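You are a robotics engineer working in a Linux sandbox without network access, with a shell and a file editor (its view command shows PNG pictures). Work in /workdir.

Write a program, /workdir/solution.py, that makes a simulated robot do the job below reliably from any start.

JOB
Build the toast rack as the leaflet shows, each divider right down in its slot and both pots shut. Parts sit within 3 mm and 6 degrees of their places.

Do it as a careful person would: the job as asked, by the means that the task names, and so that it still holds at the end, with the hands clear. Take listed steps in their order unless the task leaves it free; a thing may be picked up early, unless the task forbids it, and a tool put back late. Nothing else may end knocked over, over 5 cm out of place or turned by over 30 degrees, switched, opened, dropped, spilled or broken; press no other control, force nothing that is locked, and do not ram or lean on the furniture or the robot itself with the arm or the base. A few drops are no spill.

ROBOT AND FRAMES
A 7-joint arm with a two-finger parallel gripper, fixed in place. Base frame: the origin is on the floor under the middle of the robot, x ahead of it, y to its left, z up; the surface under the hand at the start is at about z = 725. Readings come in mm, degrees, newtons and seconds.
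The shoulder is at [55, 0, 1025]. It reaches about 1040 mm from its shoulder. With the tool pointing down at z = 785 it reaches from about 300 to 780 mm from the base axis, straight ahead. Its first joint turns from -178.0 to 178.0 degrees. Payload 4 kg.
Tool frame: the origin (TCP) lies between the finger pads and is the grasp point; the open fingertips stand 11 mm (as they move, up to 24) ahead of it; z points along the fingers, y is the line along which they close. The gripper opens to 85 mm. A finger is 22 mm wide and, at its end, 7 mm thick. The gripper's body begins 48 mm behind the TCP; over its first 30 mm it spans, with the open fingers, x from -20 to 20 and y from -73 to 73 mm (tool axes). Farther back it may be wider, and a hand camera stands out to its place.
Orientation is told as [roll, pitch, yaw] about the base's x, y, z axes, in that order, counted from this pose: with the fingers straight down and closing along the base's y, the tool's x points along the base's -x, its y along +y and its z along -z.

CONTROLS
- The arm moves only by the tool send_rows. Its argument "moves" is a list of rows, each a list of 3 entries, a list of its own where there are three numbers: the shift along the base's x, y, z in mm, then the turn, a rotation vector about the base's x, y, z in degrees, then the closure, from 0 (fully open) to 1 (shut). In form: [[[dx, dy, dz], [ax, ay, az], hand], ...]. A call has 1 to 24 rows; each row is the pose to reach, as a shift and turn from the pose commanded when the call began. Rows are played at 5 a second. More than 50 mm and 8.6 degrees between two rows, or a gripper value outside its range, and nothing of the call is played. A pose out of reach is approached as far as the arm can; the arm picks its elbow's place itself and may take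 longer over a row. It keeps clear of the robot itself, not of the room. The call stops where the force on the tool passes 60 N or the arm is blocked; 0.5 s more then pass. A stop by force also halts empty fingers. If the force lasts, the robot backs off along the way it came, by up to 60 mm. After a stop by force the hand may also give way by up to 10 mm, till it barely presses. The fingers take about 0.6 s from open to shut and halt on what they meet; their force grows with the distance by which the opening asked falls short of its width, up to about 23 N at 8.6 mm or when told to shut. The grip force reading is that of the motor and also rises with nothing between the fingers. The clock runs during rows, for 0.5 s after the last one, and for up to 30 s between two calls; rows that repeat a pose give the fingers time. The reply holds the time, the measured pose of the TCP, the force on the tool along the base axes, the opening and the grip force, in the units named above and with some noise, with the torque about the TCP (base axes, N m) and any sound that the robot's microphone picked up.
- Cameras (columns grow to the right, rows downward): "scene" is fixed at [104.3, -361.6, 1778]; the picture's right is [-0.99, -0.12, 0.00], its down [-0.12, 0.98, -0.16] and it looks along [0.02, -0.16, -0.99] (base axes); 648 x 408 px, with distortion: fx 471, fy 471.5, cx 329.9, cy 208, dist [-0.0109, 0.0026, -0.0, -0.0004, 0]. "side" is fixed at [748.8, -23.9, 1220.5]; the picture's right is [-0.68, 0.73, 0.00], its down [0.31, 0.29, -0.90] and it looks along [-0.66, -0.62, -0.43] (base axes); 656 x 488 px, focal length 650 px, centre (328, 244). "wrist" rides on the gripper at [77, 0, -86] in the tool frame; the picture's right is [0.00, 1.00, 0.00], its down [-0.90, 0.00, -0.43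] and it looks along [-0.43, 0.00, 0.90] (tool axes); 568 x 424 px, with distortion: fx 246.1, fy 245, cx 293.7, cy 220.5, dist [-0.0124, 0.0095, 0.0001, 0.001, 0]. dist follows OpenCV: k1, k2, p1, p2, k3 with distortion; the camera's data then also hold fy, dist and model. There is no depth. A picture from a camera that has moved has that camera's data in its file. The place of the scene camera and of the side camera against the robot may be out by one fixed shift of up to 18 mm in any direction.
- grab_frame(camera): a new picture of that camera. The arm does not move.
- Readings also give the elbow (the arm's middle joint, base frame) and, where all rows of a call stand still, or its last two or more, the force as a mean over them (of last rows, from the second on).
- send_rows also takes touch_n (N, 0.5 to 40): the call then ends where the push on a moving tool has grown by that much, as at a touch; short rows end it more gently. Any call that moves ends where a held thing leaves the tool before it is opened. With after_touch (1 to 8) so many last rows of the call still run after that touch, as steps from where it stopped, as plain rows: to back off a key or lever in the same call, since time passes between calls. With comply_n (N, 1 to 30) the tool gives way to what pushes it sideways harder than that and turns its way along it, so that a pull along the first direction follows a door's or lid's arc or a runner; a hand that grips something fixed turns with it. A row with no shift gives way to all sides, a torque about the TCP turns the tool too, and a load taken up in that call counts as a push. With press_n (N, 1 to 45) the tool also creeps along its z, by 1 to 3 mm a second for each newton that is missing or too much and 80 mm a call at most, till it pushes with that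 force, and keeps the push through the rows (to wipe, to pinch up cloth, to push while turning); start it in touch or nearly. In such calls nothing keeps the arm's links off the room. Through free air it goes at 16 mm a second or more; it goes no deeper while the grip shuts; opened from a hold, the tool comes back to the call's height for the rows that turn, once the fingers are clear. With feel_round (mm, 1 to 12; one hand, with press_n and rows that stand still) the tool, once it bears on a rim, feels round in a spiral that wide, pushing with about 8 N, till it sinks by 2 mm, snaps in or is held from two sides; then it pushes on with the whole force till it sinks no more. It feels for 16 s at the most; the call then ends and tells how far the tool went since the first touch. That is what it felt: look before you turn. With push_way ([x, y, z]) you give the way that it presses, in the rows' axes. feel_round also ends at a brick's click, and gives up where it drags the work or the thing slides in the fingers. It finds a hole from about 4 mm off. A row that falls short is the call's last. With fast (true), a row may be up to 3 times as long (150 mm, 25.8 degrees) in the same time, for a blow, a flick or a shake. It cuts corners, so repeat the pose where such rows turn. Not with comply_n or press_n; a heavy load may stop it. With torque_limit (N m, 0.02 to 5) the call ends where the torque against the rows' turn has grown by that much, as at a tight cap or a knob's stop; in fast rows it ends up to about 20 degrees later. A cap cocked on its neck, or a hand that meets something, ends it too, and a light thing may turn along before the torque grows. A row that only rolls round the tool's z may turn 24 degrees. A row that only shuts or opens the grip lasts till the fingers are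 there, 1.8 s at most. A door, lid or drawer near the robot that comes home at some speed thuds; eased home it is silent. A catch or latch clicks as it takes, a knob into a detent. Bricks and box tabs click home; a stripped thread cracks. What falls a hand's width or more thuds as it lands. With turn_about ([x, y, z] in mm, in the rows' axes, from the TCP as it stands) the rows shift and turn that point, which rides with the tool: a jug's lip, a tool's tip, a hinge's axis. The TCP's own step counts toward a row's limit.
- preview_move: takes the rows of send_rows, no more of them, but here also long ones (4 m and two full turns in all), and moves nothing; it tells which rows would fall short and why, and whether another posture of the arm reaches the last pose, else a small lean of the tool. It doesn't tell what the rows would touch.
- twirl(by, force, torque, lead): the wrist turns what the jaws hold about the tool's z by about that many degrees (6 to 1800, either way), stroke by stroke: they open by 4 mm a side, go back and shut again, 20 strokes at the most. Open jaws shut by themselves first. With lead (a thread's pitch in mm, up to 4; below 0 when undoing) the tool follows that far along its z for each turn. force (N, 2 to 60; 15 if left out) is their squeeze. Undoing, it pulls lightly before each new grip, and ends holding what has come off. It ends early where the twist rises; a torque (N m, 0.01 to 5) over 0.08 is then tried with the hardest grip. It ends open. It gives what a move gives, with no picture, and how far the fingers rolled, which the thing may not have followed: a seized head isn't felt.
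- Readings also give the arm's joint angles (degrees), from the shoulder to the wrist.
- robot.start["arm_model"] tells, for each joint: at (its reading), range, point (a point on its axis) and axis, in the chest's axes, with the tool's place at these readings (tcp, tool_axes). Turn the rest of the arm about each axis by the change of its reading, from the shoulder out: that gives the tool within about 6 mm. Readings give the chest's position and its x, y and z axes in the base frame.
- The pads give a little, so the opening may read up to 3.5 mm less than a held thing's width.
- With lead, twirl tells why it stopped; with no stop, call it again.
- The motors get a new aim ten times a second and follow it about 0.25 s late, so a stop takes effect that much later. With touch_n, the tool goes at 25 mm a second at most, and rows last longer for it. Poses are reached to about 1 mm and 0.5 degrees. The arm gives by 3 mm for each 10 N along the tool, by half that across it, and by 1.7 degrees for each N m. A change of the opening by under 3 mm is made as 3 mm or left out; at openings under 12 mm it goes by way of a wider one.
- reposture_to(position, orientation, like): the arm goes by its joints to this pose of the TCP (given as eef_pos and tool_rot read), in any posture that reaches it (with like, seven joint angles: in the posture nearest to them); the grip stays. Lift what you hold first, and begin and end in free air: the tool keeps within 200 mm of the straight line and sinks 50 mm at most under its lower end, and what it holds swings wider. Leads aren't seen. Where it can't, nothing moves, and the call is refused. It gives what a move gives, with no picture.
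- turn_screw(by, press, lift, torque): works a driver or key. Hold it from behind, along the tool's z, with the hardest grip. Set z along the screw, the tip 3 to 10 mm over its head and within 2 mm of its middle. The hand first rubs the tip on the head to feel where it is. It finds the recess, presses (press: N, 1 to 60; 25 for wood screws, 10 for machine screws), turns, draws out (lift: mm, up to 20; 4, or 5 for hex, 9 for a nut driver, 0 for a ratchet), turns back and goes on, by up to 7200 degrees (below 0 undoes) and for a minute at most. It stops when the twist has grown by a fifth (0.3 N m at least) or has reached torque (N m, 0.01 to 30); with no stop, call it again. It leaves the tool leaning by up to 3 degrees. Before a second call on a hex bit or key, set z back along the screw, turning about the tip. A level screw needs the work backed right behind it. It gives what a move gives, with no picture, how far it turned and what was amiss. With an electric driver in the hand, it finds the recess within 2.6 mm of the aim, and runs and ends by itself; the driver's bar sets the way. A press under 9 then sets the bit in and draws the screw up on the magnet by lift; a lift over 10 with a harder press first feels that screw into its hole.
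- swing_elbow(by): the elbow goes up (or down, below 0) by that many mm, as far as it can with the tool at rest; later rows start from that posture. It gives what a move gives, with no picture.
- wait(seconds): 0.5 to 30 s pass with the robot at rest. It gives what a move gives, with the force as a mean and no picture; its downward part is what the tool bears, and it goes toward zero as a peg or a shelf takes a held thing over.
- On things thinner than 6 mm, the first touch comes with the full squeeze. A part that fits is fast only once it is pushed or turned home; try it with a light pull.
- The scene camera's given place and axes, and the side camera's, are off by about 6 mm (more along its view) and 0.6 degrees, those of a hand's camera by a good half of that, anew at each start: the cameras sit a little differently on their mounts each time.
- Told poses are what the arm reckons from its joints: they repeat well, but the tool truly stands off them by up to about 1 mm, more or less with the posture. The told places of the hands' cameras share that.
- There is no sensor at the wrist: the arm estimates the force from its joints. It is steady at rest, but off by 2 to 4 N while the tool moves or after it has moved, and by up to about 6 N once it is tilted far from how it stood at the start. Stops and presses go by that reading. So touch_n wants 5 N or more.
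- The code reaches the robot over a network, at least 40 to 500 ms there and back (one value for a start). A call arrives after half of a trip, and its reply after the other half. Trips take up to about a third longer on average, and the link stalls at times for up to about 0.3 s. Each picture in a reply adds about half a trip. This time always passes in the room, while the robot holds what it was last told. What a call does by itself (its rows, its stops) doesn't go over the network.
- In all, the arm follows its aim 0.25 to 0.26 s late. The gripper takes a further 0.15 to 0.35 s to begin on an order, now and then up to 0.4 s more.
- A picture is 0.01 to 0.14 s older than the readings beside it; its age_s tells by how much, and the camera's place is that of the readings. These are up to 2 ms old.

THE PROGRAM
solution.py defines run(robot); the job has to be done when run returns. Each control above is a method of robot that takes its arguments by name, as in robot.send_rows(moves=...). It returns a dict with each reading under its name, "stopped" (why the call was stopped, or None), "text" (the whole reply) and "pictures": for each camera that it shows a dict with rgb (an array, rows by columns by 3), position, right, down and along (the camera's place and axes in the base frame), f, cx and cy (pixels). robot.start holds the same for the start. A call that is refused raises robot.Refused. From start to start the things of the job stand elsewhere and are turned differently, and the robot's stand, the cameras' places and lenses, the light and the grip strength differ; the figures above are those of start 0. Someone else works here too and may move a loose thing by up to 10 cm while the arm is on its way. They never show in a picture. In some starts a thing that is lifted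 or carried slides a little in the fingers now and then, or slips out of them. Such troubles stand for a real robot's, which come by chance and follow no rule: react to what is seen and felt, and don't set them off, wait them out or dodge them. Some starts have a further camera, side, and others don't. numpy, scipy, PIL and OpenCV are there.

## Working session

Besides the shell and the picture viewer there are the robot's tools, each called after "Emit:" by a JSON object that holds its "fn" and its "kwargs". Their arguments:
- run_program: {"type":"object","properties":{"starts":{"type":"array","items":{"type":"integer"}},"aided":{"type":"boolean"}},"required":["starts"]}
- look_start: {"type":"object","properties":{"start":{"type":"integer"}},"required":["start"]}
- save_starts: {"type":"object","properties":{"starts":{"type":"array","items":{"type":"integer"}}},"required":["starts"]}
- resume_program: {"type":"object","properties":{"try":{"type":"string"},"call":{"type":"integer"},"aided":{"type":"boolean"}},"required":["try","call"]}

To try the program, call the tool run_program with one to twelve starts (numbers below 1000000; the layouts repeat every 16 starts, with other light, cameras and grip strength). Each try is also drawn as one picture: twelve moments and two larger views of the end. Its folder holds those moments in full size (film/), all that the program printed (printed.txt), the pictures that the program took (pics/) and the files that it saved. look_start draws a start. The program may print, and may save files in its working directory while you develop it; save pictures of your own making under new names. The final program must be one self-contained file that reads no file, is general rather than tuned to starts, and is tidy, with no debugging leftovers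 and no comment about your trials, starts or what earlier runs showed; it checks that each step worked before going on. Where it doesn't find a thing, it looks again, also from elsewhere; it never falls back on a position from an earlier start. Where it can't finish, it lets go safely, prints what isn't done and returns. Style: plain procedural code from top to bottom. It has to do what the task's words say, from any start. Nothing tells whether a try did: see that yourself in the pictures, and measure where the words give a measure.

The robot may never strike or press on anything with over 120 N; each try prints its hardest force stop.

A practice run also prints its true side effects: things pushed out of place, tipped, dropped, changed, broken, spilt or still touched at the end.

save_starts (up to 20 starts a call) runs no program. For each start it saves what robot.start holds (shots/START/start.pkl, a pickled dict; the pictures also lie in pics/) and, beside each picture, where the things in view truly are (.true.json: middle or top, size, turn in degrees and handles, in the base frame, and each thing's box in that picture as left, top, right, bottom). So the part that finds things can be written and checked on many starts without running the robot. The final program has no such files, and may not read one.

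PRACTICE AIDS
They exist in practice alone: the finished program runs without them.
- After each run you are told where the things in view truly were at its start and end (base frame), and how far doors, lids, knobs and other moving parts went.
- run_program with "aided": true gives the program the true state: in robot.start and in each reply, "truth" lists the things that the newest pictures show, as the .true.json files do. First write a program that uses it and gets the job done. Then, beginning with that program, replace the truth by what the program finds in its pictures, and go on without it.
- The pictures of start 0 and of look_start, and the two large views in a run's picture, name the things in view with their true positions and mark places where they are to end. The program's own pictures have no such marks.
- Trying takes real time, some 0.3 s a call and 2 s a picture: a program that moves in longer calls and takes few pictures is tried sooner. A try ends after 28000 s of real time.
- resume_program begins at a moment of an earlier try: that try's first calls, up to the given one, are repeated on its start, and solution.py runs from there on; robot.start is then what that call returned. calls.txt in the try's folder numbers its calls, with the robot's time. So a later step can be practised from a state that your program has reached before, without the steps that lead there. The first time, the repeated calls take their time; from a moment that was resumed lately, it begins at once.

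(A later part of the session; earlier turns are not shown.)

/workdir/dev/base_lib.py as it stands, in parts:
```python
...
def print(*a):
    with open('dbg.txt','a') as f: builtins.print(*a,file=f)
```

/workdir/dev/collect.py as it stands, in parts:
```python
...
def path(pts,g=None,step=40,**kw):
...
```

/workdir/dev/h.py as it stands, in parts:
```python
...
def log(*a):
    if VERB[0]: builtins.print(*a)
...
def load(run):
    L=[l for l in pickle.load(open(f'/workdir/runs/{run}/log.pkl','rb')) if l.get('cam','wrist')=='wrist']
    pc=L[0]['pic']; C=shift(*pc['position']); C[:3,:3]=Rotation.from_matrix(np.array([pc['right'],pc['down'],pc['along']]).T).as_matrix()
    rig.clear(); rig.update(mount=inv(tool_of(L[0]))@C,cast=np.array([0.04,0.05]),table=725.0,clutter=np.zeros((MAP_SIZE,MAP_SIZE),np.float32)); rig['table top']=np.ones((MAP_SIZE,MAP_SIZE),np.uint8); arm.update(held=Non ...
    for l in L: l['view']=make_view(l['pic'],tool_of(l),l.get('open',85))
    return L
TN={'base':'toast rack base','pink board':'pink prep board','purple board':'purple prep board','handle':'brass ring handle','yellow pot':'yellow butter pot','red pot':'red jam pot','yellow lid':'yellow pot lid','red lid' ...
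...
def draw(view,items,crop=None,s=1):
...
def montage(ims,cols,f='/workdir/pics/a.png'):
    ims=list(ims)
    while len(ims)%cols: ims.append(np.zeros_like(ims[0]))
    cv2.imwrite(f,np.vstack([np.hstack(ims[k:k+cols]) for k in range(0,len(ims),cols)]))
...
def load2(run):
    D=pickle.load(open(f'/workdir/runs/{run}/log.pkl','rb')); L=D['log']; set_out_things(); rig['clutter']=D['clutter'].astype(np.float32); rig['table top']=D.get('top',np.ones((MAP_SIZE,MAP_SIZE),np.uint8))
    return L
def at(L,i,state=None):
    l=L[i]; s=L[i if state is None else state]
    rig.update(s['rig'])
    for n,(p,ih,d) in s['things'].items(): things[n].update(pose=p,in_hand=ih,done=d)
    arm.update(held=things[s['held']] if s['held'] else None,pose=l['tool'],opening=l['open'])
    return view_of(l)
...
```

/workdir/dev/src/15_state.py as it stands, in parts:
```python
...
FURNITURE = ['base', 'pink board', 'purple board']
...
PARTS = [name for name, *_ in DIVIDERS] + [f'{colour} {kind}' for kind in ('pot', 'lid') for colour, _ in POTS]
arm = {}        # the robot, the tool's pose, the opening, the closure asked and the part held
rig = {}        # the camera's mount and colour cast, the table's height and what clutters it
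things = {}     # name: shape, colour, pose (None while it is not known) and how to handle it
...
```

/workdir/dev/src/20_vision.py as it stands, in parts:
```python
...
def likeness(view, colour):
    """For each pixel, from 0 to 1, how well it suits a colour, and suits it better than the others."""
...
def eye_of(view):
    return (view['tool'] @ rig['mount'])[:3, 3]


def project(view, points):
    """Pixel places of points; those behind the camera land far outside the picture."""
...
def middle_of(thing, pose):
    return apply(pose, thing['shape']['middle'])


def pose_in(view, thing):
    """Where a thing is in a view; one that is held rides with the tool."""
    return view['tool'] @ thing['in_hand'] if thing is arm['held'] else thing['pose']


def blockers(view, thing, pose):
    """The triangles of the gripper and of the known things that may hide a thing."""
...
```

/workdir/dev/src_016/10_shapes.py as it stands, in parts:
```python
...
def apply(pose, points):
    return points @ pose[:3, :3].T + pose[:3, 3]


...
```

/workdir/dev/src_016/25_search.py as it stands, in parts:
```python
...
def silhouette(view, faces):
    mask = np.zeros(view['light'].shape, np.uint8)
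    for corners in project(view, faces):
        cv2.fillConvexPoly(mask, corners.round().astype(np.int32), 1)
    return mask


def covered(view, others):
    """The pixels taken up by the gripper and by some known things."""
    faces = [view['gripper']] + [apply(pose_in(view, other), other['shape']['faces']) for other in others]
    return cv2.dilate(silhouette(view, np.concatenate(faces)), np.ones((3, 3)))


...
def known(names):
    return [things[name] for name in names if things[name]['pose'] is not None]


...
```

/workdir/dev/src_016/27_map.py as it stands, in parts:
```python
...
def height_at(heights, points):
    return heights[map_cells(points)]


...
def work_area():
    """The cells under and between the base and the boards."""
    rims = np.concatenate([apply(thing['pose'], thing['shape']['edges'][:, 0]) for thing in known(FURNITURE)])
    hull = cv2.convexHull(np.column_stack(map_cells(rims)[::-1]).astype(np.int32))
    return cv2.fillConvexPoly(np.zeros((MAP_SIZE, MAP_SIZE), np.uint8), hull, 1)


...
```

```bash
cd /workdir/runs/017_start7; grep -E '^\[(6[0-9]|7[0-4])\]' dbg.txt | cut -c1-230 | head -40; cat /workdir/dev/v.py
```

```text
[60]    grip 0.8 0.82 122 125 [-0.4 -0.   0.1] [-0.6  0.9 -0.5] | [-0.6 -0.2  0.3] [-1.1  0.9 -0.7] <[-0.4  0.4 -0.4] t91:90> <[-0.3  0.6 -0.5] t91:90>
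[60]    halt 656.4 stopped in row 18: the force on the tool changed by as much  [ 0.5 -0.7 10.2] [0.4, 0.8, 1.6] 
[60]    lowered 0.2 [ 0.5 -0.7] 56.4
[60] -- right medium divider False
[63]    inspect right medium divider [ 316.1 -520.4  736.2] [0.5 0.8 0. ] 0.81 <[0.1 0.6 0.2] t90:90>
[63]    grasps right medium divider False 0 []
[63]    grasps right medium divider True 33 [14.7 15.  15.  15.7]
[63]    grasp 14.7 74 [-38.   24.1 119.8] 72
[64]    confirm right medium divider [ 1.  -0.   0.2] [ 0.5 -0.1  0.4] 0.8 <[ 0.   0.9 -0.5] t89:90>
[64]    gripped 56.4 52 [ 0.6 -0.2 -0.5]
[64]    place 11.0 pink board [72.  70.  11.5] [0. 0. 1.] [ -1.8 -44.9  75.6]
[65]    grip 0.91 0.92 158 160 [-0.1  0.2  0.6] [-0.4 -0.5 -0. ] | [-0.7  0.2  0.9] [-0.3  0.   0.1] <[0.6 0.8 0.8] t1:1> <[1.1 0.8 0.8] t1:1>
[65]    confirm pink board [-2.  -0.2 -0.1] [ 0.   0.  -0.1] 0.63 <[1.5 0.5 0.3] t0:0>
[66]    grip 0.86 0.88 130 134 [-0.3  0.1  0.1] [-0.4  1.3 -0.2] | [-1.4 -0.   0.1] [-0.6  3.5 -0.6] <[0.  0.3 0.6] t2:1> <[0.2 0.2 0.7] t4:1>
[66]    confirm pink board [-1.4  0.7 -0.1] [ 0.  -0.  -0.3] 0.52 <[ 2.9 -0.3  0.2] t0:0>
[67]    grip 0.93 0.94 137 139 [-0.2  0.1  0.5] [-0.4  0.  -0.1] | [-0.9  0.1  0.7] [-0.5  0.9 -0.2] <[0.1 0.1 0. ] t1:1> <[0.5 0.1 0.1] t0:1>
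[67]    confirm pink board [-0.8  0.  -0.3] [ 0.  -0.   0.1] 0.45 <[ 3.6 -0.4 -0. ] t0:0>
[68]    grip 0.77 0.76 126 127 [-0.3  0.1  0.5] [-0.4  0.2 -0.1] | [-1.   0.1  0.7] [-0.6  1.3 -0.3] <[0.3 0.8 0.8] t0:0> <[0.7 0.8 0.8] t1:0>
[68]    confirm pink board [-0.5  0.2 -0.3] [ 0.  -0.   0.2] 0.47 <[ 4.1 -0.6 -0.3] t0:0>
[69]    grip 0.91 0.92 139 140 [-0.2  0.2  0.5] [-0.4  0.1 -0.1] | [-1.   0.1  0.7] [-0.5  1.1 -0.2] <[0.2 0.5 0.6] t0:0> <[0.7 0.5 0.6] t1:0>
[69]    confirm pink board [-0.2  0.2 -0.3] [ 0.  -0.   0.2] 0.5 <[ 4.3 -0.8 -0.6] t0:0>
[69]    halt 745.3 stopped in row 6: the force on the tool changed by as much a [-0.6  0.3 23.2] [0.6, 1.2, 1.9] 
[69]    lowered 13.2 [-0.6  0.3] 56.4
[69]    place 11.0 pink board [72.  70.  11.5] [0. 0. 1.] [ -2.2 -45.1  75. ]
[70]    grip 0.91 0.92 160 161 [-0.2  0.2  0.6] [-0.4 -0.5 -0. ] | [-0.8  0.3  0.9] [-0.3  0.2  0.2] <[0.3 0.1 0.4] t0:0> <[0.8 0.2 0.4] t0:0>
[70]    confirm pink board [ 1.  -0.1 -0.3] [ 0.  -0.  -0.1] 0.56 <[ 3.3 -0.7 -0.9] t0:0>
[71]    grip 0.92 0.93 139 141 [-0.3  0.1  0.4] [-0.4  0.6 -0.2] | [-1.3  0.1  0.5] [-0.6  2.  -0.4] <[0.1 0.6 0.7] t1:1> <[0.5 0.5 0.8] t2:1>
[71]    confirm pink board [-1.7  0.7 -0.1] [ 0. -0. -0.] 0.53 <[ 5.  -1.5 -1. ] t0:0>
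[72]    grip 0.91 0.9 138 138 [-0.2  0.2  0.5] [-0.4 -0.  -0.1] | [-0.9  0.1  0.7] [-0.5  0.8 -0.2] <[0.2 0.5 0.2] t1:0> <[0.5 0.5 0.3] t0:0>
[72]    confirm pink board [-0.2 -0.2 -0.2] [-0.  -0.   0.2] 0.54 <[ 5.2 -1.3 -1.2] t0:0>
[72]    halt 770.7 stopped in row 5: the force on the tool changed by as much a [-0.1 -0.1 23.7] [-0.9, 1.1, 0.3] 
[72]    lowered 13.7 [-0.1 -0.1] 56.4
[72]    place 11.0 pink board [72.  70.  11.5] [0. 0. 1.] [ -2.1 -45.   75. ]
[73]    grip 0.91 0.91 161 161 [-0.2  0.2  0.6] [-0.3 -0.4 -0. ] | [-0.8  0.3  0.9] [-0.2  0.2  0.2] <[ 0.8 -0.   0.1] t0:0> <[ 1.3 -0.   0.1] t0:0>
[73]    confirm pink board [ 1.3  0.  -0.3] [-0.  -0.  -0.1] 0.57 <[ 3.9 -1.3 -1.5] t0:0>
[74]    grip 0.92 0.93 142 143 [-0.2  0.2  0.5] [-0.4 -0.1 -0.1] | [-0.8  0.2  0.7] [-0.4  0.7 -0.1] <[0.6 0.7 0.5] t1:1> <[1.  0.8 0.5] t1:1>
[74]    confirm pink board [-1.9  0.7 -0. ] [ 0.  -0.   0.1] 0.53 <[ 5.8 -2.  -1.5] t0:0>
from h import *
# v.py run i,j,k [scale] [size]: overlays with the state after each picture
L=load2(sys.argv[1]); ims=[]; s=float(sys.argv[3]) if len(sys.argv)>3 else 1; r=int(sys.argv[4]) if len(sys.argv)>4 else 0
for i in map(int,sys.argv[2].split(',')):
    v=at(L,i); n=L[min(i+1,len(L)-1)]; held=arm['held']
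    if held and n['held']==held['name']: held['in_hand']=n['things'][held['name']][1]
    for k,(p,ih,d) in n['things'].items():
        if not held or k!=held['name']: things[k]['pose']=p
    items=[(t,pose_in(v,t)) for t in things.values() if pose_in(v,t) is not None]
    im=draw(v,items,(apply(v['tool'],np.array([0,0,40.])),r) if r else None,s); cv2.putText(im,str(i),(5,20),0,.7,(0,255,255),2); ims.append(im)
montage(ims,min(len(ims),max(1,1750//ims[0].shape[1])))
```

```bash
cd /workdir/dev; export OMP_NUM_THREADS=1 OPENBLAS_NUM_THREADS=1; python v.py 017_start7 192,193,194,219,220,224 1
```

```text
(no output)
```

View /workdir/pics/a.png

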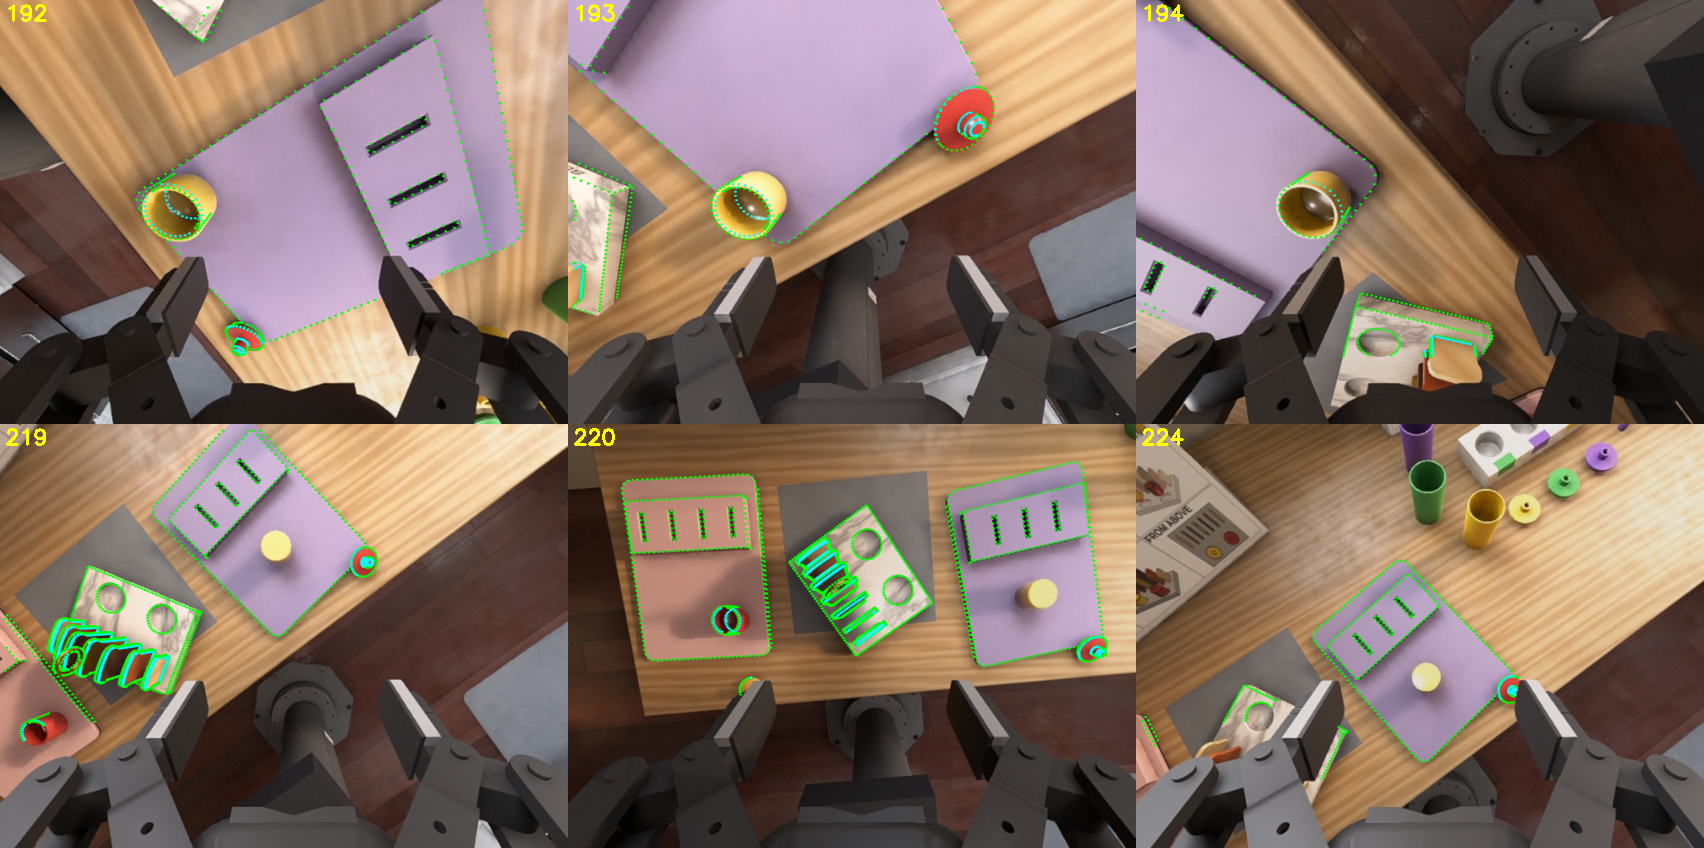

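```bash
cd /workdir/dev; export OMP_NUM_THREADS=1 OPENBLAS_NUM_THREADS=1; python v.py 017_start7 65,69,74 1; cp ../pics/a.png ../pics/b.png; python v.py 017_start2 59,61,63 1; python - <<'E'
import cv2,numpy as np
cv2.imwrite('/workdir/pics/a.png',np.vstack([cv2.imread('/workdir/pics/b.png'),cv2.imread('/workdir/pics/a.png')]))
E
grep -E '^\[(5[6-9]|6[0-6])\]' ../runs/017_start2/dbg.txt | cut -c1-200 | grep -v ' grip '
```

```text
[57]    inspect left medium divider [ 575.5 -202.4  737.5] [-0.5  0.9 -0. ] 0.88 <[0.5 0.6 1.5] t90:90>
[57]    grasps left medium divider False 0 []
[57]    grasps left medium divider True 38 [14.4 15.8 15.9 16.9]
[57]    grasp 14.4 75 [-48.5 -26.  138.2] 72
[58]    confirm left medium divider [ 1.7 -0.6  1.4] [0.7 0.4 0.1] 0.88 <[0.3 2.  0.4] t89:90>
[58]    gripped 56.9 52 [-0.3  0.1 -0. ]
[58]    place 9.6 pink board [72.  70.  11.5] [0. 0. 1.] [ 29.8 -18.4  91.6]
[59]    confirm pink board [-1.4 -0.5 -0.4] [-0.  -0.   0.4] 0.74 <[-0.5  2.1  1. ] t0:0>
[60]    confirm pink board [-1.2  0.6 -0.2] [ 0.   0.  -0.4] 0.52 <[0.6 2.8 0.8] t0:0>
[61]    confirm pink board [-0.9  0.5 -0. ] [ 0.   0.  -0.2] 0.48 <[1.6 3.3 0.8] t0:0>
[62]    confirm pink board [ 0.1 -0.1 -0. ] [ 0.  0. -0.] 0.54 <[1.5 3.2 0.8] t0:0>
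[63]    confirm pink board [ 0.2 -0.2 -0.1] [ 0.  -0.   0.1] 0.51 <[1.2 3.2 0.7] t0:0>
[63]    halt 724.3 stopped in row 7: the force on the tool changed by as much a [-0.4 -0.7 21.8] [-3.4, 2.0, 0.1] 
[63]    lowered 11.8 [-0.4 -0.7] 56.9
[63]    place 9.6 pink board [72.  70.  11.5] [0. 0. 1.] [ 30.1 -19.   91.3]
[64]    confirm pink board [ 0.7 -0.3 -0.2] [-0.   0.   0.1] 0.7 <[0.6 2.8 0.5] t0:0>
[65]    confirm pink board [-1.   0.6 -0. ] [ 0.   0.  -0.1] 0.52 <[1.6 3.3 0.5] t0:0>
[65]    halt 747.8 stopped in row 6: the force on the tool changed by as much a [ 0.1 -0.5 22.8] [-1.9, 3.0, 1.3] 
[65]    lowered 12.8 [ 0.1 -0.5] 56.9
[65]    place 9.7 pink board [72.  70.  11.5] [0. 0. 1.] [ 31.1 -19.6  91.1]
[66]    confirm pink board [ 1.1 -0.7 -0.1] [-0.   0.   0.3] 0.67 <[0.4 2.7 0.4] t0:0>
```

View /workdir/pics/a.png

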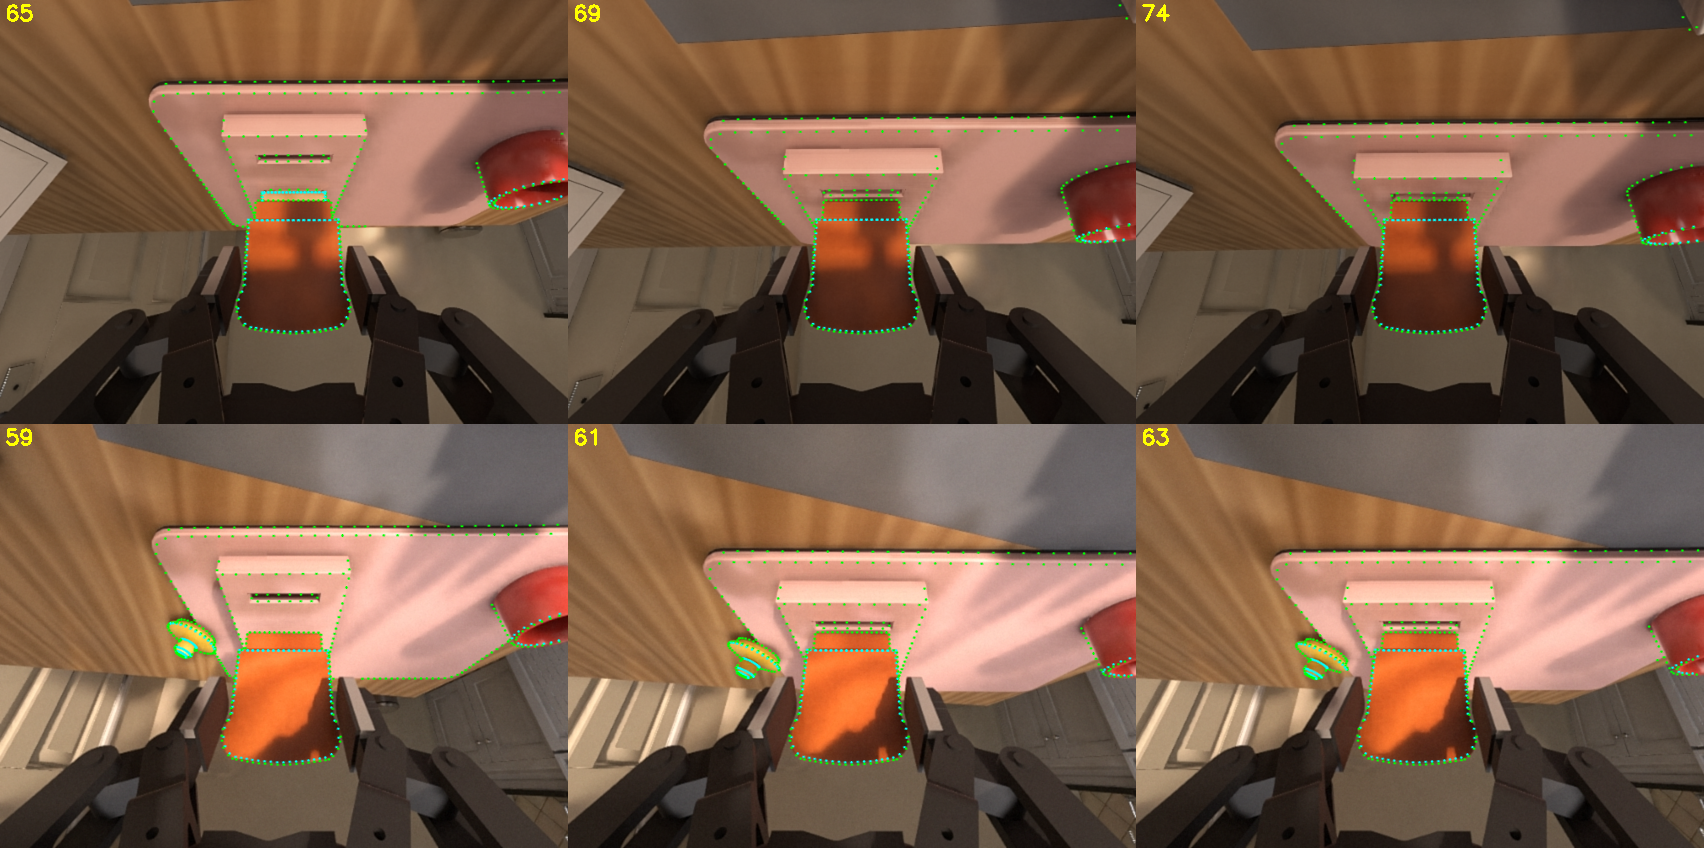

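```bash
cd /workdir/dev; export OMP_NUM_THREADS=1 OPENBLAS_NUM_THREADS=1; cat > z7.py <<'E'
from h import *
ims=[]
for run,i,st in (('017_start7',69,60),('017_start2',61,55)):
    L=load2(run); v=at(L,i); b=things['pink board']; b['pose']=L[st]['things']['pink board'][0]
    im=draw(v,[(b,b['pose'])],None,4)
    ims.append(im[420:860,480:1720])
montage(ims,1)
E
python z7.py
```

```text
(no output)
```

View /workdir/pics/a.png

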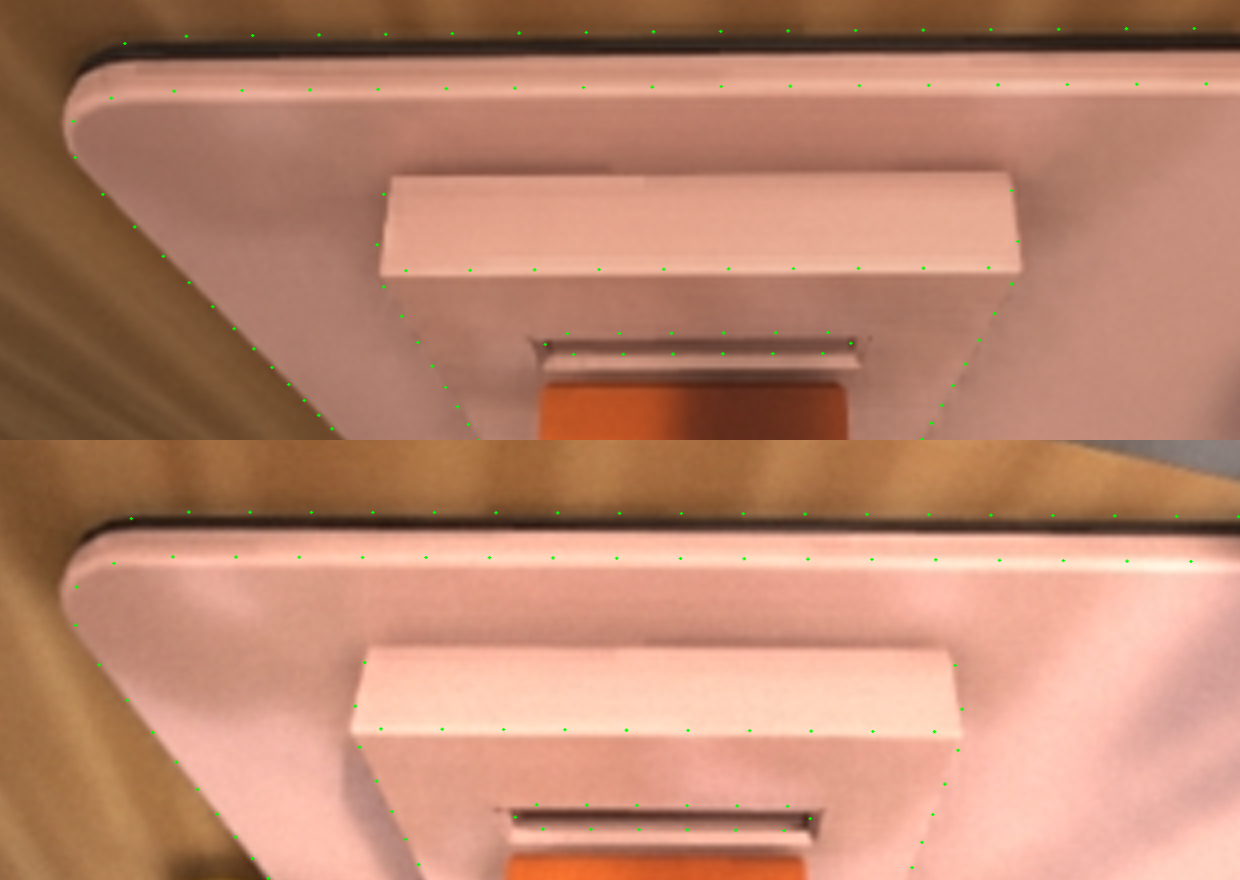

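```bash
cd /workdir/dev; export OMP_NUM_THREADS=1 OPENBLAS_NUM_THREADS=1; cat ed.py; cat t18.py; cat t7.py; ls ../runs | sed 's/_start.*//' | uniq -c | tr '\n' ' '; du -sh ../runs; df -h . | tail -1
```

```text
def sub(f,*pairs):
    p='/workdir/dev/src/'+f; s=open(p).read()
    for a,b in zip(pairs[::2],pairs[1::2]):
        assert s.count(a)==1,(f,s.count(a),a[:80])
        s=s.replace(a,b)
    open(p,'w').write(s)
def between(f,a,b,new):
    p='/workdir/dev/src/'+f; s=open(p).read(); i=s.index(a); j=s.index(b,i+1) if b else len(s)
    open(p,'w').write(s[:i]+new+s[j:])
from h import *
import re
_ve=visible_edges; MODE=[0]
def visible_edges(view,thing,pose,screen):
    r=list(_ve(view,thing,pose,screen))
    if MODE[0] and 'top' in thing: r[-1]=np.ones_like(r[-1])
    return r
import h; h.visible_edges=visible_edges
for run in sys.argv[1:]:
    L=load2(run); T=open(f'/workdir/runs/{run}/dbg.txt').read(); res={}
    at(L,9); P0={n:things[n]['pose'] for n in FURNITURE}
    for m in re.finditer(r'\[(\d+)\]    confirm (base|pink board|purple board)',T):
        i=int(m[1]); n=m[2]
        if len(re.findall(r'\[%d\]    confirm (base|pink board|purple board)'%i,T))>1 or i>=len(L)-1 or f'[{i}]    check' in T: continue
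        v=at(L,i); b=things[n]; move_to(b,P0[n])
        for mode in (0,):
            MODE[0]=mode
            p=fit(b,P0[n],[v],STANDING,reaches=(6,4,3,2,1.5)); res.setdefault((n=='base',mode),[]).append((norm((p-P0[n])[:2,3]),support(b,p,[v])[0],norm(turn_between(p,P0[n]))))
    print(run,' | '.join(f"{k[0]:d}{k[1]} n{len(r)} med{np.median(np.array(r)[:,0]):.1f} top{np.sort(np.array(r)[:,0])[-3:].round(1)} a{np.array(r)[:,2].max():.1f} s{np.array(r)[:,1].min():.2f}" for k,r in sorted(res.items())),flush=True)
from h import *
VERB[0]=int(sys.argv[1]); ims=[]; G={}
for run in R9:
    L=load(run); V=[l['view'] for l in L[1:]]; S=V[:6]; t0=time.time()
    rig['middle']=np.array([t for t in L[0]['truth'] if t['name']=='toast rack base'][0]['centre'])+[60,-40,0]
    out=run
    for n in FURNITURE[1:]:
        t=things[n]; t['pose']=find_flat(t,S,500); out+=' | '+err(t,t['pose'],L)
    t=things['pink board']; balance_colours(t,V); calibrate(t,S)
    rig['middle']=(things['pink board']['pose'][:3,3]+things['purple board']['pose'][:3,3])/2
    b=things['base']; b['pose']=find_flat(b,S,220); out+=' | '+err(b,b['pose'],L)
    if b["pose"] is None: print(out); continue
    out+=f" s{support(b,b['pose'],S)[0]:.2f}"
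    balance_colours(b,V); calibrate(b,V); out+=' '+err(b,b['pose'],L)+f" s{support(b,b['pose'],S)[0]:.2f} z{rig['table']:.1f}"
    for n in FURNITURE[1:]:
        t=things[n]; t['pose'][2,3]=rig['table']; t['pose']=fit(t,t['pose'],V,FLAT); out+=' | '+err(t,t['pose'],L)
    print(out,round(time.time()-t0,1)); out='      '; t0=time.time()
    for n in PARTS[:7]:
        t=things[n]; t['pose'],sh=in_slots(t,V); out+=f" | {err(t,t['pose'],L)} s{sh:.2f}"
    print(out,round(time.time()-t0,1)); out='      '; t0=time.time()
    for n in PARTS[7:]:
        t=things[n]; F=anywhere(t,V); t['pose'],sh=F[0]; out+=f" | {err(t,t['pose'],L)} s{sh:.2f} ({len(F)})"
    print(out,round(time.time()-t0,1)); rig['table top'],rig['clutter']=map_table(V)
    H=obstacles(3)-rig['table']; im=cv2.applyColorMap(np.clip(H+10,0,255).astype(np.uint8),cv2.COLORMAP_TURBO)
    ims.append(cv2.resize(im[:600,150:1100],None,fx=.45,fy=.45,interpolation=cv2.INTER_AREA)); G[run]=(dict(rig,clutter=rig['clutter'].astype(np.float16)),{n:t['pose'] for n,t in things.items()})
montage(ims,4); pickle.dump(G,open('g9.pkl','wb'))
      1 002       1 003       1 004       1 005       1 006      12 007       4 008      12 009       1 010       2 011       1 012       6 013       8 014       4 015       8 016       6 017 5.3G	../runs
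/dev/vda        252G  6.8G   75G   9% /
```

```bash
cd /workdir/dev; export OMP_NUM_THREADS=1 OPENBLAS_NUM_THREADS=1; cat > c1.py <<'E'
# colour samples of parts in close views, with poses that agree with the truth
from h import *
import os
out={}
for d in sorted(glob.glob('/workdir/runs/01[3-7]_*')):
    run=d.split('/')[-1]
    if not os.path.exists(d+'/log.pkl'): continue
    try: L=load2(run)
    except Exception as e: print(run,e); continue
    for i in range(9,len(L)-1,2):
        l=L[i]
        if not l.get('truth'): continue
        v=None
        for n,(p,ih,dn) in L[i+1]['things'].items():
            th=things[n]
            if n in FURNITURE or p is None: continue
            if l['held']==n:
                if ih is None: continue
                p=l['tool']@ih
            c=middle_of(th,p); ts=[t for t in l['truth'] if t['name']==TN[n] and norm(c-t['centre'])<2.5]
            if not ts: continue
            if v is None: v=at(L,i)
            if norm(eye_of(v)-c)>400: continue
            m=cv2.erode(silhouette(v,apply(p,th['shape']['faces'])),np.ones((5,5)))
            if not m.any(): continue
            m=m*(1-cv2.dilate(silhouette(v,blockers(v,th,p)),np.ones((5,5))))
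            ys,xs=np.nonzero(m)
            if len(ys)<30: continue
            k=np.random.default_rng(i).choice(len(ys),60); ys,xs=ys[k],xs[k]
            out.setdefault(th['colour'],[]).append(np.c_[v['rgb'][ys,xs],v['tint'][ys,xs]-rig['cast'],v['light'][ys,xs],likeness(v,th['colour'])[ys,xs]])
pickle.dump({k:np.concatenate(x) for k,x in out.items()},open('col3.pkl','wb'))
E
time python c1.py; python - <<'E'
import pickle,numpy as np
np.set_printoptions(suppress=True,linewidth=200,precision=2)
D=pickle.load(open('/workdir/dev/col3.pkl','rb'))
for c,x in D.items():
    print(c,len(x))
    top=x[:,:3].max(1)
    for lo,hi in((0,60),(60,120),(120,170),(170,200),(200,220),(220,235),(235,245),(245,256)):
        y=x[(top>=lo)&(top<hi)]
        if len(y)<20: continue
        s=np.hypot(y[:,3],y[:,4]); h=np.degrees(np.arctan2(y[:,4],y[:,3]))
        print('  ',lo,len(y),'hue',np.percentile(h,[10,50,90]).round(),'sat',np.percentile(s,[5,25,50,90]),'light',np.percentile(y[:,5],[10,90]),'like',y[:,6].mean().round(2))
E
```

```text
red 29460
   0 1506 hue [-1.  5. 11.] sat [0.54 0.94 1.27 1.57] light [-2.04 -1.19] like 0.7
   60 5467 hue [ 4.  8. 13.] sat [0.64 0.9  1.07 1.41] light [-1.34 -0.63] like 0.89
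   120 9405 hue [ 3.  8. 11.] sat [0.63 0.88 0.98 1.15] light [-0.7  -0.26] like 0.93
   170 6778 hue [ 1.  7. 10.] sat [0.54 0.82 0.94 1.08] light [-0.5  -0.08] like 0.93
   200 3382 hue [1. 5. 9.] sat [0.38 0.68 0.85 1.05] light [-0.41  0.06] like 0.9
   220 1604 hue [-3.  5.  9.] sat [0.21 0.52 0.84 1.05] light [-0.39  0.22] like 0.8
   235 650 hue [-5.  5.  9.] sat [0.14 0.46 0.84 1.06] light [-0.31  0.36] like 0.75
   245 668 hue [-129.   -0.    8.] sat [0.03 0.11 0.37 1.01] light [-0.2   0.58] like 0.45
brass 33660
   0 3419 hue [67. 73. 76.] sat [0.83 1.14 1.29 1.55] light [-1.6  -1.01] like 0.64
   60 21298 hue [63. 72. 76.] sat [0.28 0.76 1.08 1.48] light [-1.07 -0.49] like 0.62
   120 6731 hue [59. 73. 77.] sat [0.29 0.73 0.94 1.17] light [-0.65 -0.17] like 0.59
   170 1085 hue [58. 76. 79.] sat [0.26 0.56 0.75 0.99] light [-0.32  0.13] like 0.37
   200 441 hue [75. 78. 81.] sat [0.25 0.46 0.65 0.9 ] light [-0.11  0.29] like 0.27
   220 332 hue [76. 79. 83.] sat [0.18 0.39 0.57 0.8 ] light [0.01 0.39] like 0.2
   235 178 hue [78. 82. 86.] sat [0.17 0.35 0.54 0.73] light [0.1  0.45] like 0.14
   245 176 hue [62. 85. 99.] sat [0.06 0.16 0.32 0.69] light [0.2  0.52] like 0.06
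walnut 47100
   0 27464 hue [20. 33. 46.] sat [0.15 0.25 0.34 0.5 ] light [-1.85 -0.97] like 0.72
   60 18017 hue [13. 30. 40.] sat [0.1  0.19 0.28 0.43] light [-1.02 -0.42] like 0.69
   120 1599 hue [14. 29. 39.] sat [0.1  0.22 0.3  0.55] light [-0.74 -0.11] like 0.53
yellow 34800
   0 950 hue [68. 77. 81.] sat [0.48 0.89 1.15 1.47] light [-1.77 -0.9 ] like 0.56
   60 8407 hue [74. 79. 81.] sat [0.63 0.93 1.06 1.28] light [-1.02 -0.35] like 0.94
   120 11246 hue [74. 78. 80.] sat [0.6  0.81 0.93 1.1 ] light [-0.5   0.09] like 0.95
   170 6850 hue [76. 79. 80.] sat [0.61 0.8  0.91 1.07] light [-0.29  0.21] like 0.98
   200 3161 hue [77. 79. 80.] sat [0.59 0.8  0.92 1.07] light [-0.22  0.26] like 0.98
   220 1734 hue [78. 79. 81.] sat [0.51 0.79 0.9  1.06] light [-0.18  0.33] like 0.96
   235 953 hue [79. 80. 85.] sat [0.5  0.74 0.88 1.03] light [-0.1  0.3] like 0.94
   245 1499 hue [80. 83. 94.] sat [0.45 0.63 0.76 0.97] light [-0.01  0.33] like 0.81
maple 20340
   0 888 hue [32. 54. 63.] sat [0.27 0.35 0.43 0.66] light [-1.43 -0.85] like 0.31
   60 6303 hue [42. 54. 63.] sat [0.25 0.33 0.4  0.59] light [-0.93 -0.28] like 0.69
   120 5079 hue [50. 62. 66.] sat [0.24 0.31 0.35 0.44] light [-0.46  0.15] like 0.71
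   170 3228 hue [60. 64. 67.] sat [0.23 0.28 0.32 0.4 ] light [-0.08  0.35] like 0.64
   200 1773 hue [61. 64. 67.] sat [0.23 0.26 0.29 0.37] light [0.03 0.45] like 0.64
   220 1301 hue [62. 65. 72.] sat [0.21 0.25 0.27 0.33] light [0.11 0.61] like 0.6
   235 782 hue [62. 66. 76.] sat [0.19 0.23 0.26 0.31] light [0.18 0.72] like 0.55
   245 986 hue [63. 74. 96.] sat [0.19 0.22 0.24 0.29] light [0.19 0.52] like 0.35
cherry 34560
   0 3543 hue [23. 35. 42.] sat [0.31 0.62 0.75 0.92] light [-1.78 -0.99] like 0.6
   60 13122 hue [26. 35. 42.] sat [0.38 0.63 0.72 0.87] light [-1.18 -0.58] like 0.81
   120 8254 hue [25. 36. 43.] sat [0.4  0.55 0.7  0.9 ] light [-0.58 -0.17] like 0.76
   170 5671 hue [29. 36. 43.] sat [0.5  0.61 0.68 0.87] light [-0.35 -0.05] like 0.86
   200 1924 hue [28. 37. 47.] sat [0.44 0.58 0.67 1.04] light [-0.25  0.11] like 0.73
   220 795 hue [29. 41. 49.] sat [0.43 0.6  0.72 1.03] light [-0.28  0.12] like 0.61
   235 483 hue [30. 46. 50.] sat [0.37 0.66 0.84 1.03] light [-0.28  0.17] like 0.47
   245 768 hue [40. 45. 51.] sat [0.62 0.68 0.73 0.97] light [-0.19  0.18] like 0.5
real	3m9.118s
user	3m2.006s
sys	0m6.677s
```

```bash
cd /workdir/dev; export OMP_NUM_THREADS=1 OPENBLAS_NUM_THREADS=1; cat > z8.py <<'E'
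from h import *
L=load2('017_start7'); ims=[];ls=[]
for i,c in ((192,(-201,-408,751)),(193,(-201,-408,751)),(194,(-201,-408,751)),(217,None),(219,(-270,-473,751)),(220,(-270,-473,751)),(224,(-270,-473,751))):
    v=at(L,i)
    if c is None: c=middle_of(arm['held'],pose_in(v,arm['held']))
    u=project(v,np.array(c,float)); r=170 if i==217 else 100
    cut=lambda im: cv2.resize(cv2.getRectSubPix(im,(r,r),(float(u[0]),float(u[1]))),(240,240),interpolation=cv2.INTER_NEAREST)
    ims.append(cut(v['picture']['rgb'][:,:,::-1].copy())); ls.append(cut(cv2.cvtColor((likeness(v,'yellow')*255).astype(np.uint8),cv2.COLOR_GRAY2BGR)))
    x,y=u.round().astype(int)
    pts={192:[(208,195),(200,183)],193:[(195,182),(212,200)],219:[(276,121)],220:[(474,170)],224:[(290,253)],217:[(x,y),(x,y-30)]}.get(i,[])
    for x,y in pts:
        t=v['tint'][y,x]-rig['cast']; print(i,v['rgb'][y,x].round(),np.degrees(np.arctan2(t[1],t[0])).round(),np.hypot(*t).round(2),v['light'][y,x].round(2))
print(rig['cast'])
montage(ims+ls,7)
E
python z8.py
```

```text
192 [227. 186.  91.] 79.0 0.61 -0.03
192 [197. 159.  81.] 77.0 0.58 -0.16
193 [252. 246. 167.] 100.0 0.3 0.14
193 [250. 217. 117.] 83.0 0.52 0.02
217 [244. 237. 147.] 97.0 0.39 0.05
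217 [245. 240. 175.] 104.0 0.24 0.1
219 [247. 239. 153.] 98.0 0.36 0.16
220 [230. 224. 151.] 100.0 0.31 0.29
224 [228. 224. 161.] 104.0 0.25 0.17
[0.08 0.08]
```

View /workdir/pics/a.png

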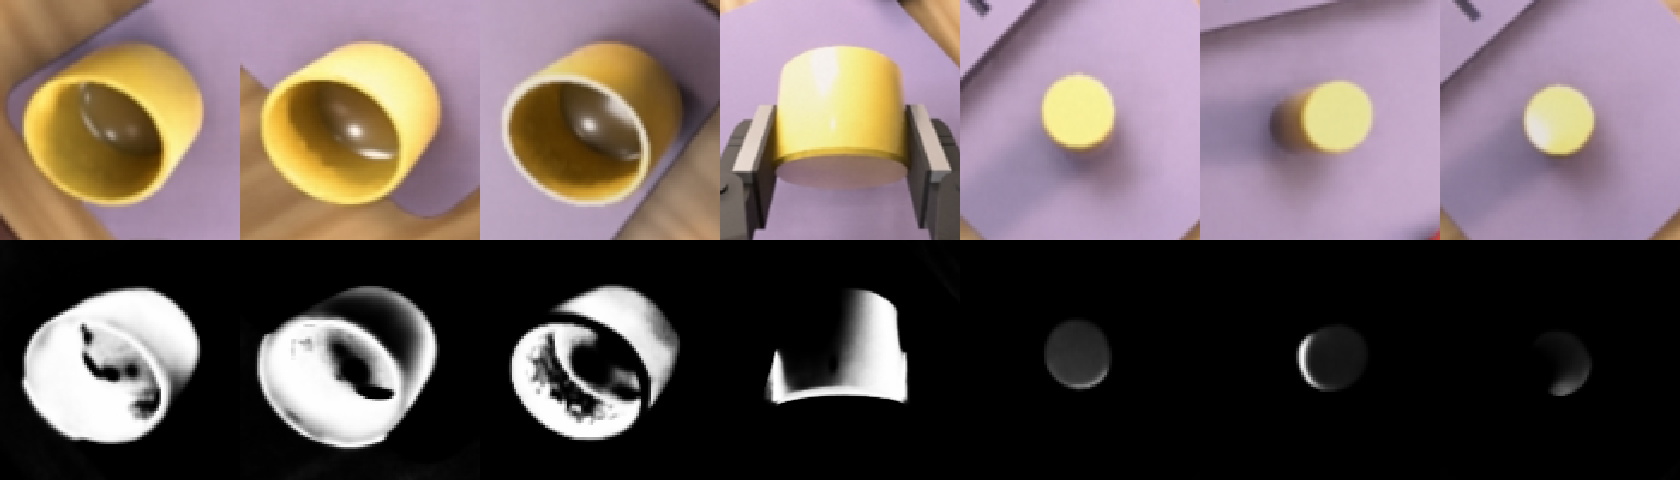

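```bash
cd /workdir/dev; export OMP_NUM_THREADS=1 OPENBLAS_NUM_THREADS=1; cat > c2.py <<'E'
from h import *
out={}
for d in sorted(glob.glob('/workdir/runs/01[4-7]_*')):
    run=d.split('/')[-1]; L=load2(run)
    for i in list(range(0,9,2))+list(range(10,len(L)-1,9)):
        v=at(L,i,max(i,9))
        if i<9: arm['held']=None
        hot=v['rgb'][...,0]>215
        if hot.sum()<200: continue
        parts=covered(v,known(PARTS)); parts=cv2.dilate(parts,np.ones((9,9)))
        ms={things[n]['colour']:cv2.erode(silhouette(v,apply(things[n]['pose'],things[n]['shape']['faces'])),np.ones((7,7)))*(1-parts) for n in FURNITURE}
        picture, camera = v['picture'], v['tool'] @ rig['mount']
        vv, u = np.indices(v['light'].shape)
        rays = np.dstack([u - picture['cx'], vv - picture['cy'], np.full(u.shape, picture['f'])]) @ camera[:3, :3].T
        P=camera[:3,3]+(rig['table'] - camera[2, 3]) / np.minimum(rays[..., 2:], -1)*rays
        near=cv2.dilate(work_area(),np.ones((61,61)))*rig['table top']*(cv2.dilate(rig['clutter'],np.ones((41,41)))==0)
        ms['table']=height_at(near,P)*(1-cv2.dilate(covered(v,known(things)),np.ones((9,9))))
        for k,m in ms.items():
            ys,xs=np.nonzero(m*hot)
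            if len(ys)<50: continue
            j=np.random.default_rng(i).choice(len(ys),min(len(ys)//20,400)); ys,xs=ys[j],xs[j]
            out.setdefault(k,[]).append(np.c_[v['rgb'][ys,xs],v['tint'][ys,xs]-rig['cast'],v['light'][ys,xs],likeness(v,k)[ys,xs]])
pickle.dump({k:np.concatenate(x) for k,x in out.items()},open('col4.pkl','wb'))
E
time python c2.py; python - <<'E'
import pickle,numpy as np,cv2
np.set_printoptions(suppress=True,linewidth=200,precision=2)
D=pickle.load(open('/workdir/dev/col4.pkl','rb')); E=pickle.load(open('/workdir/dev/col3.pkl','rb'))
ims=[]
for c,x in list(D.items())+list(E.items()):
    x=x[x[:,0]>222]
    if len(x)<20: continue
    im=np.full((330,330,3),255,np.uint8); f=lambda a,b:(int(90+a*280),int(250-b*280))
    for t in np.arange(-.2,.9,.2): cv2.line(im,f(t,-1),f(t,2),(220,)*3); cv2.line(im,f(-1,t),f(2,t),(220,)*3)
    cv2.line(im,f(0,-1),f(0,2),(120,)*3); cv2.line(im,f(-1,0),f(2,0),(120,)*3)
    for r in x[:6000]: cv2.circle(im,f(r[3],r[4]),1,(0,int(160*r[6]),int(255*(1-r[6]))),-1)
    cv2.putText(im,f'{c} {len(x)}',(150,20),0,.6,(0,0,0),2); ims.append(im)
while len(ims)%5: ims.append(np.zeros_like(ims[0]))
cv2.imwrite('/workdir/pics/a.png',np.vstack([np.hstack(ims[k:k+5]) for k in range(0,len(ims),5)]))
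E
```

```text
real	1m42.332s
user	1m31.703s
sys	0m10.322s
```

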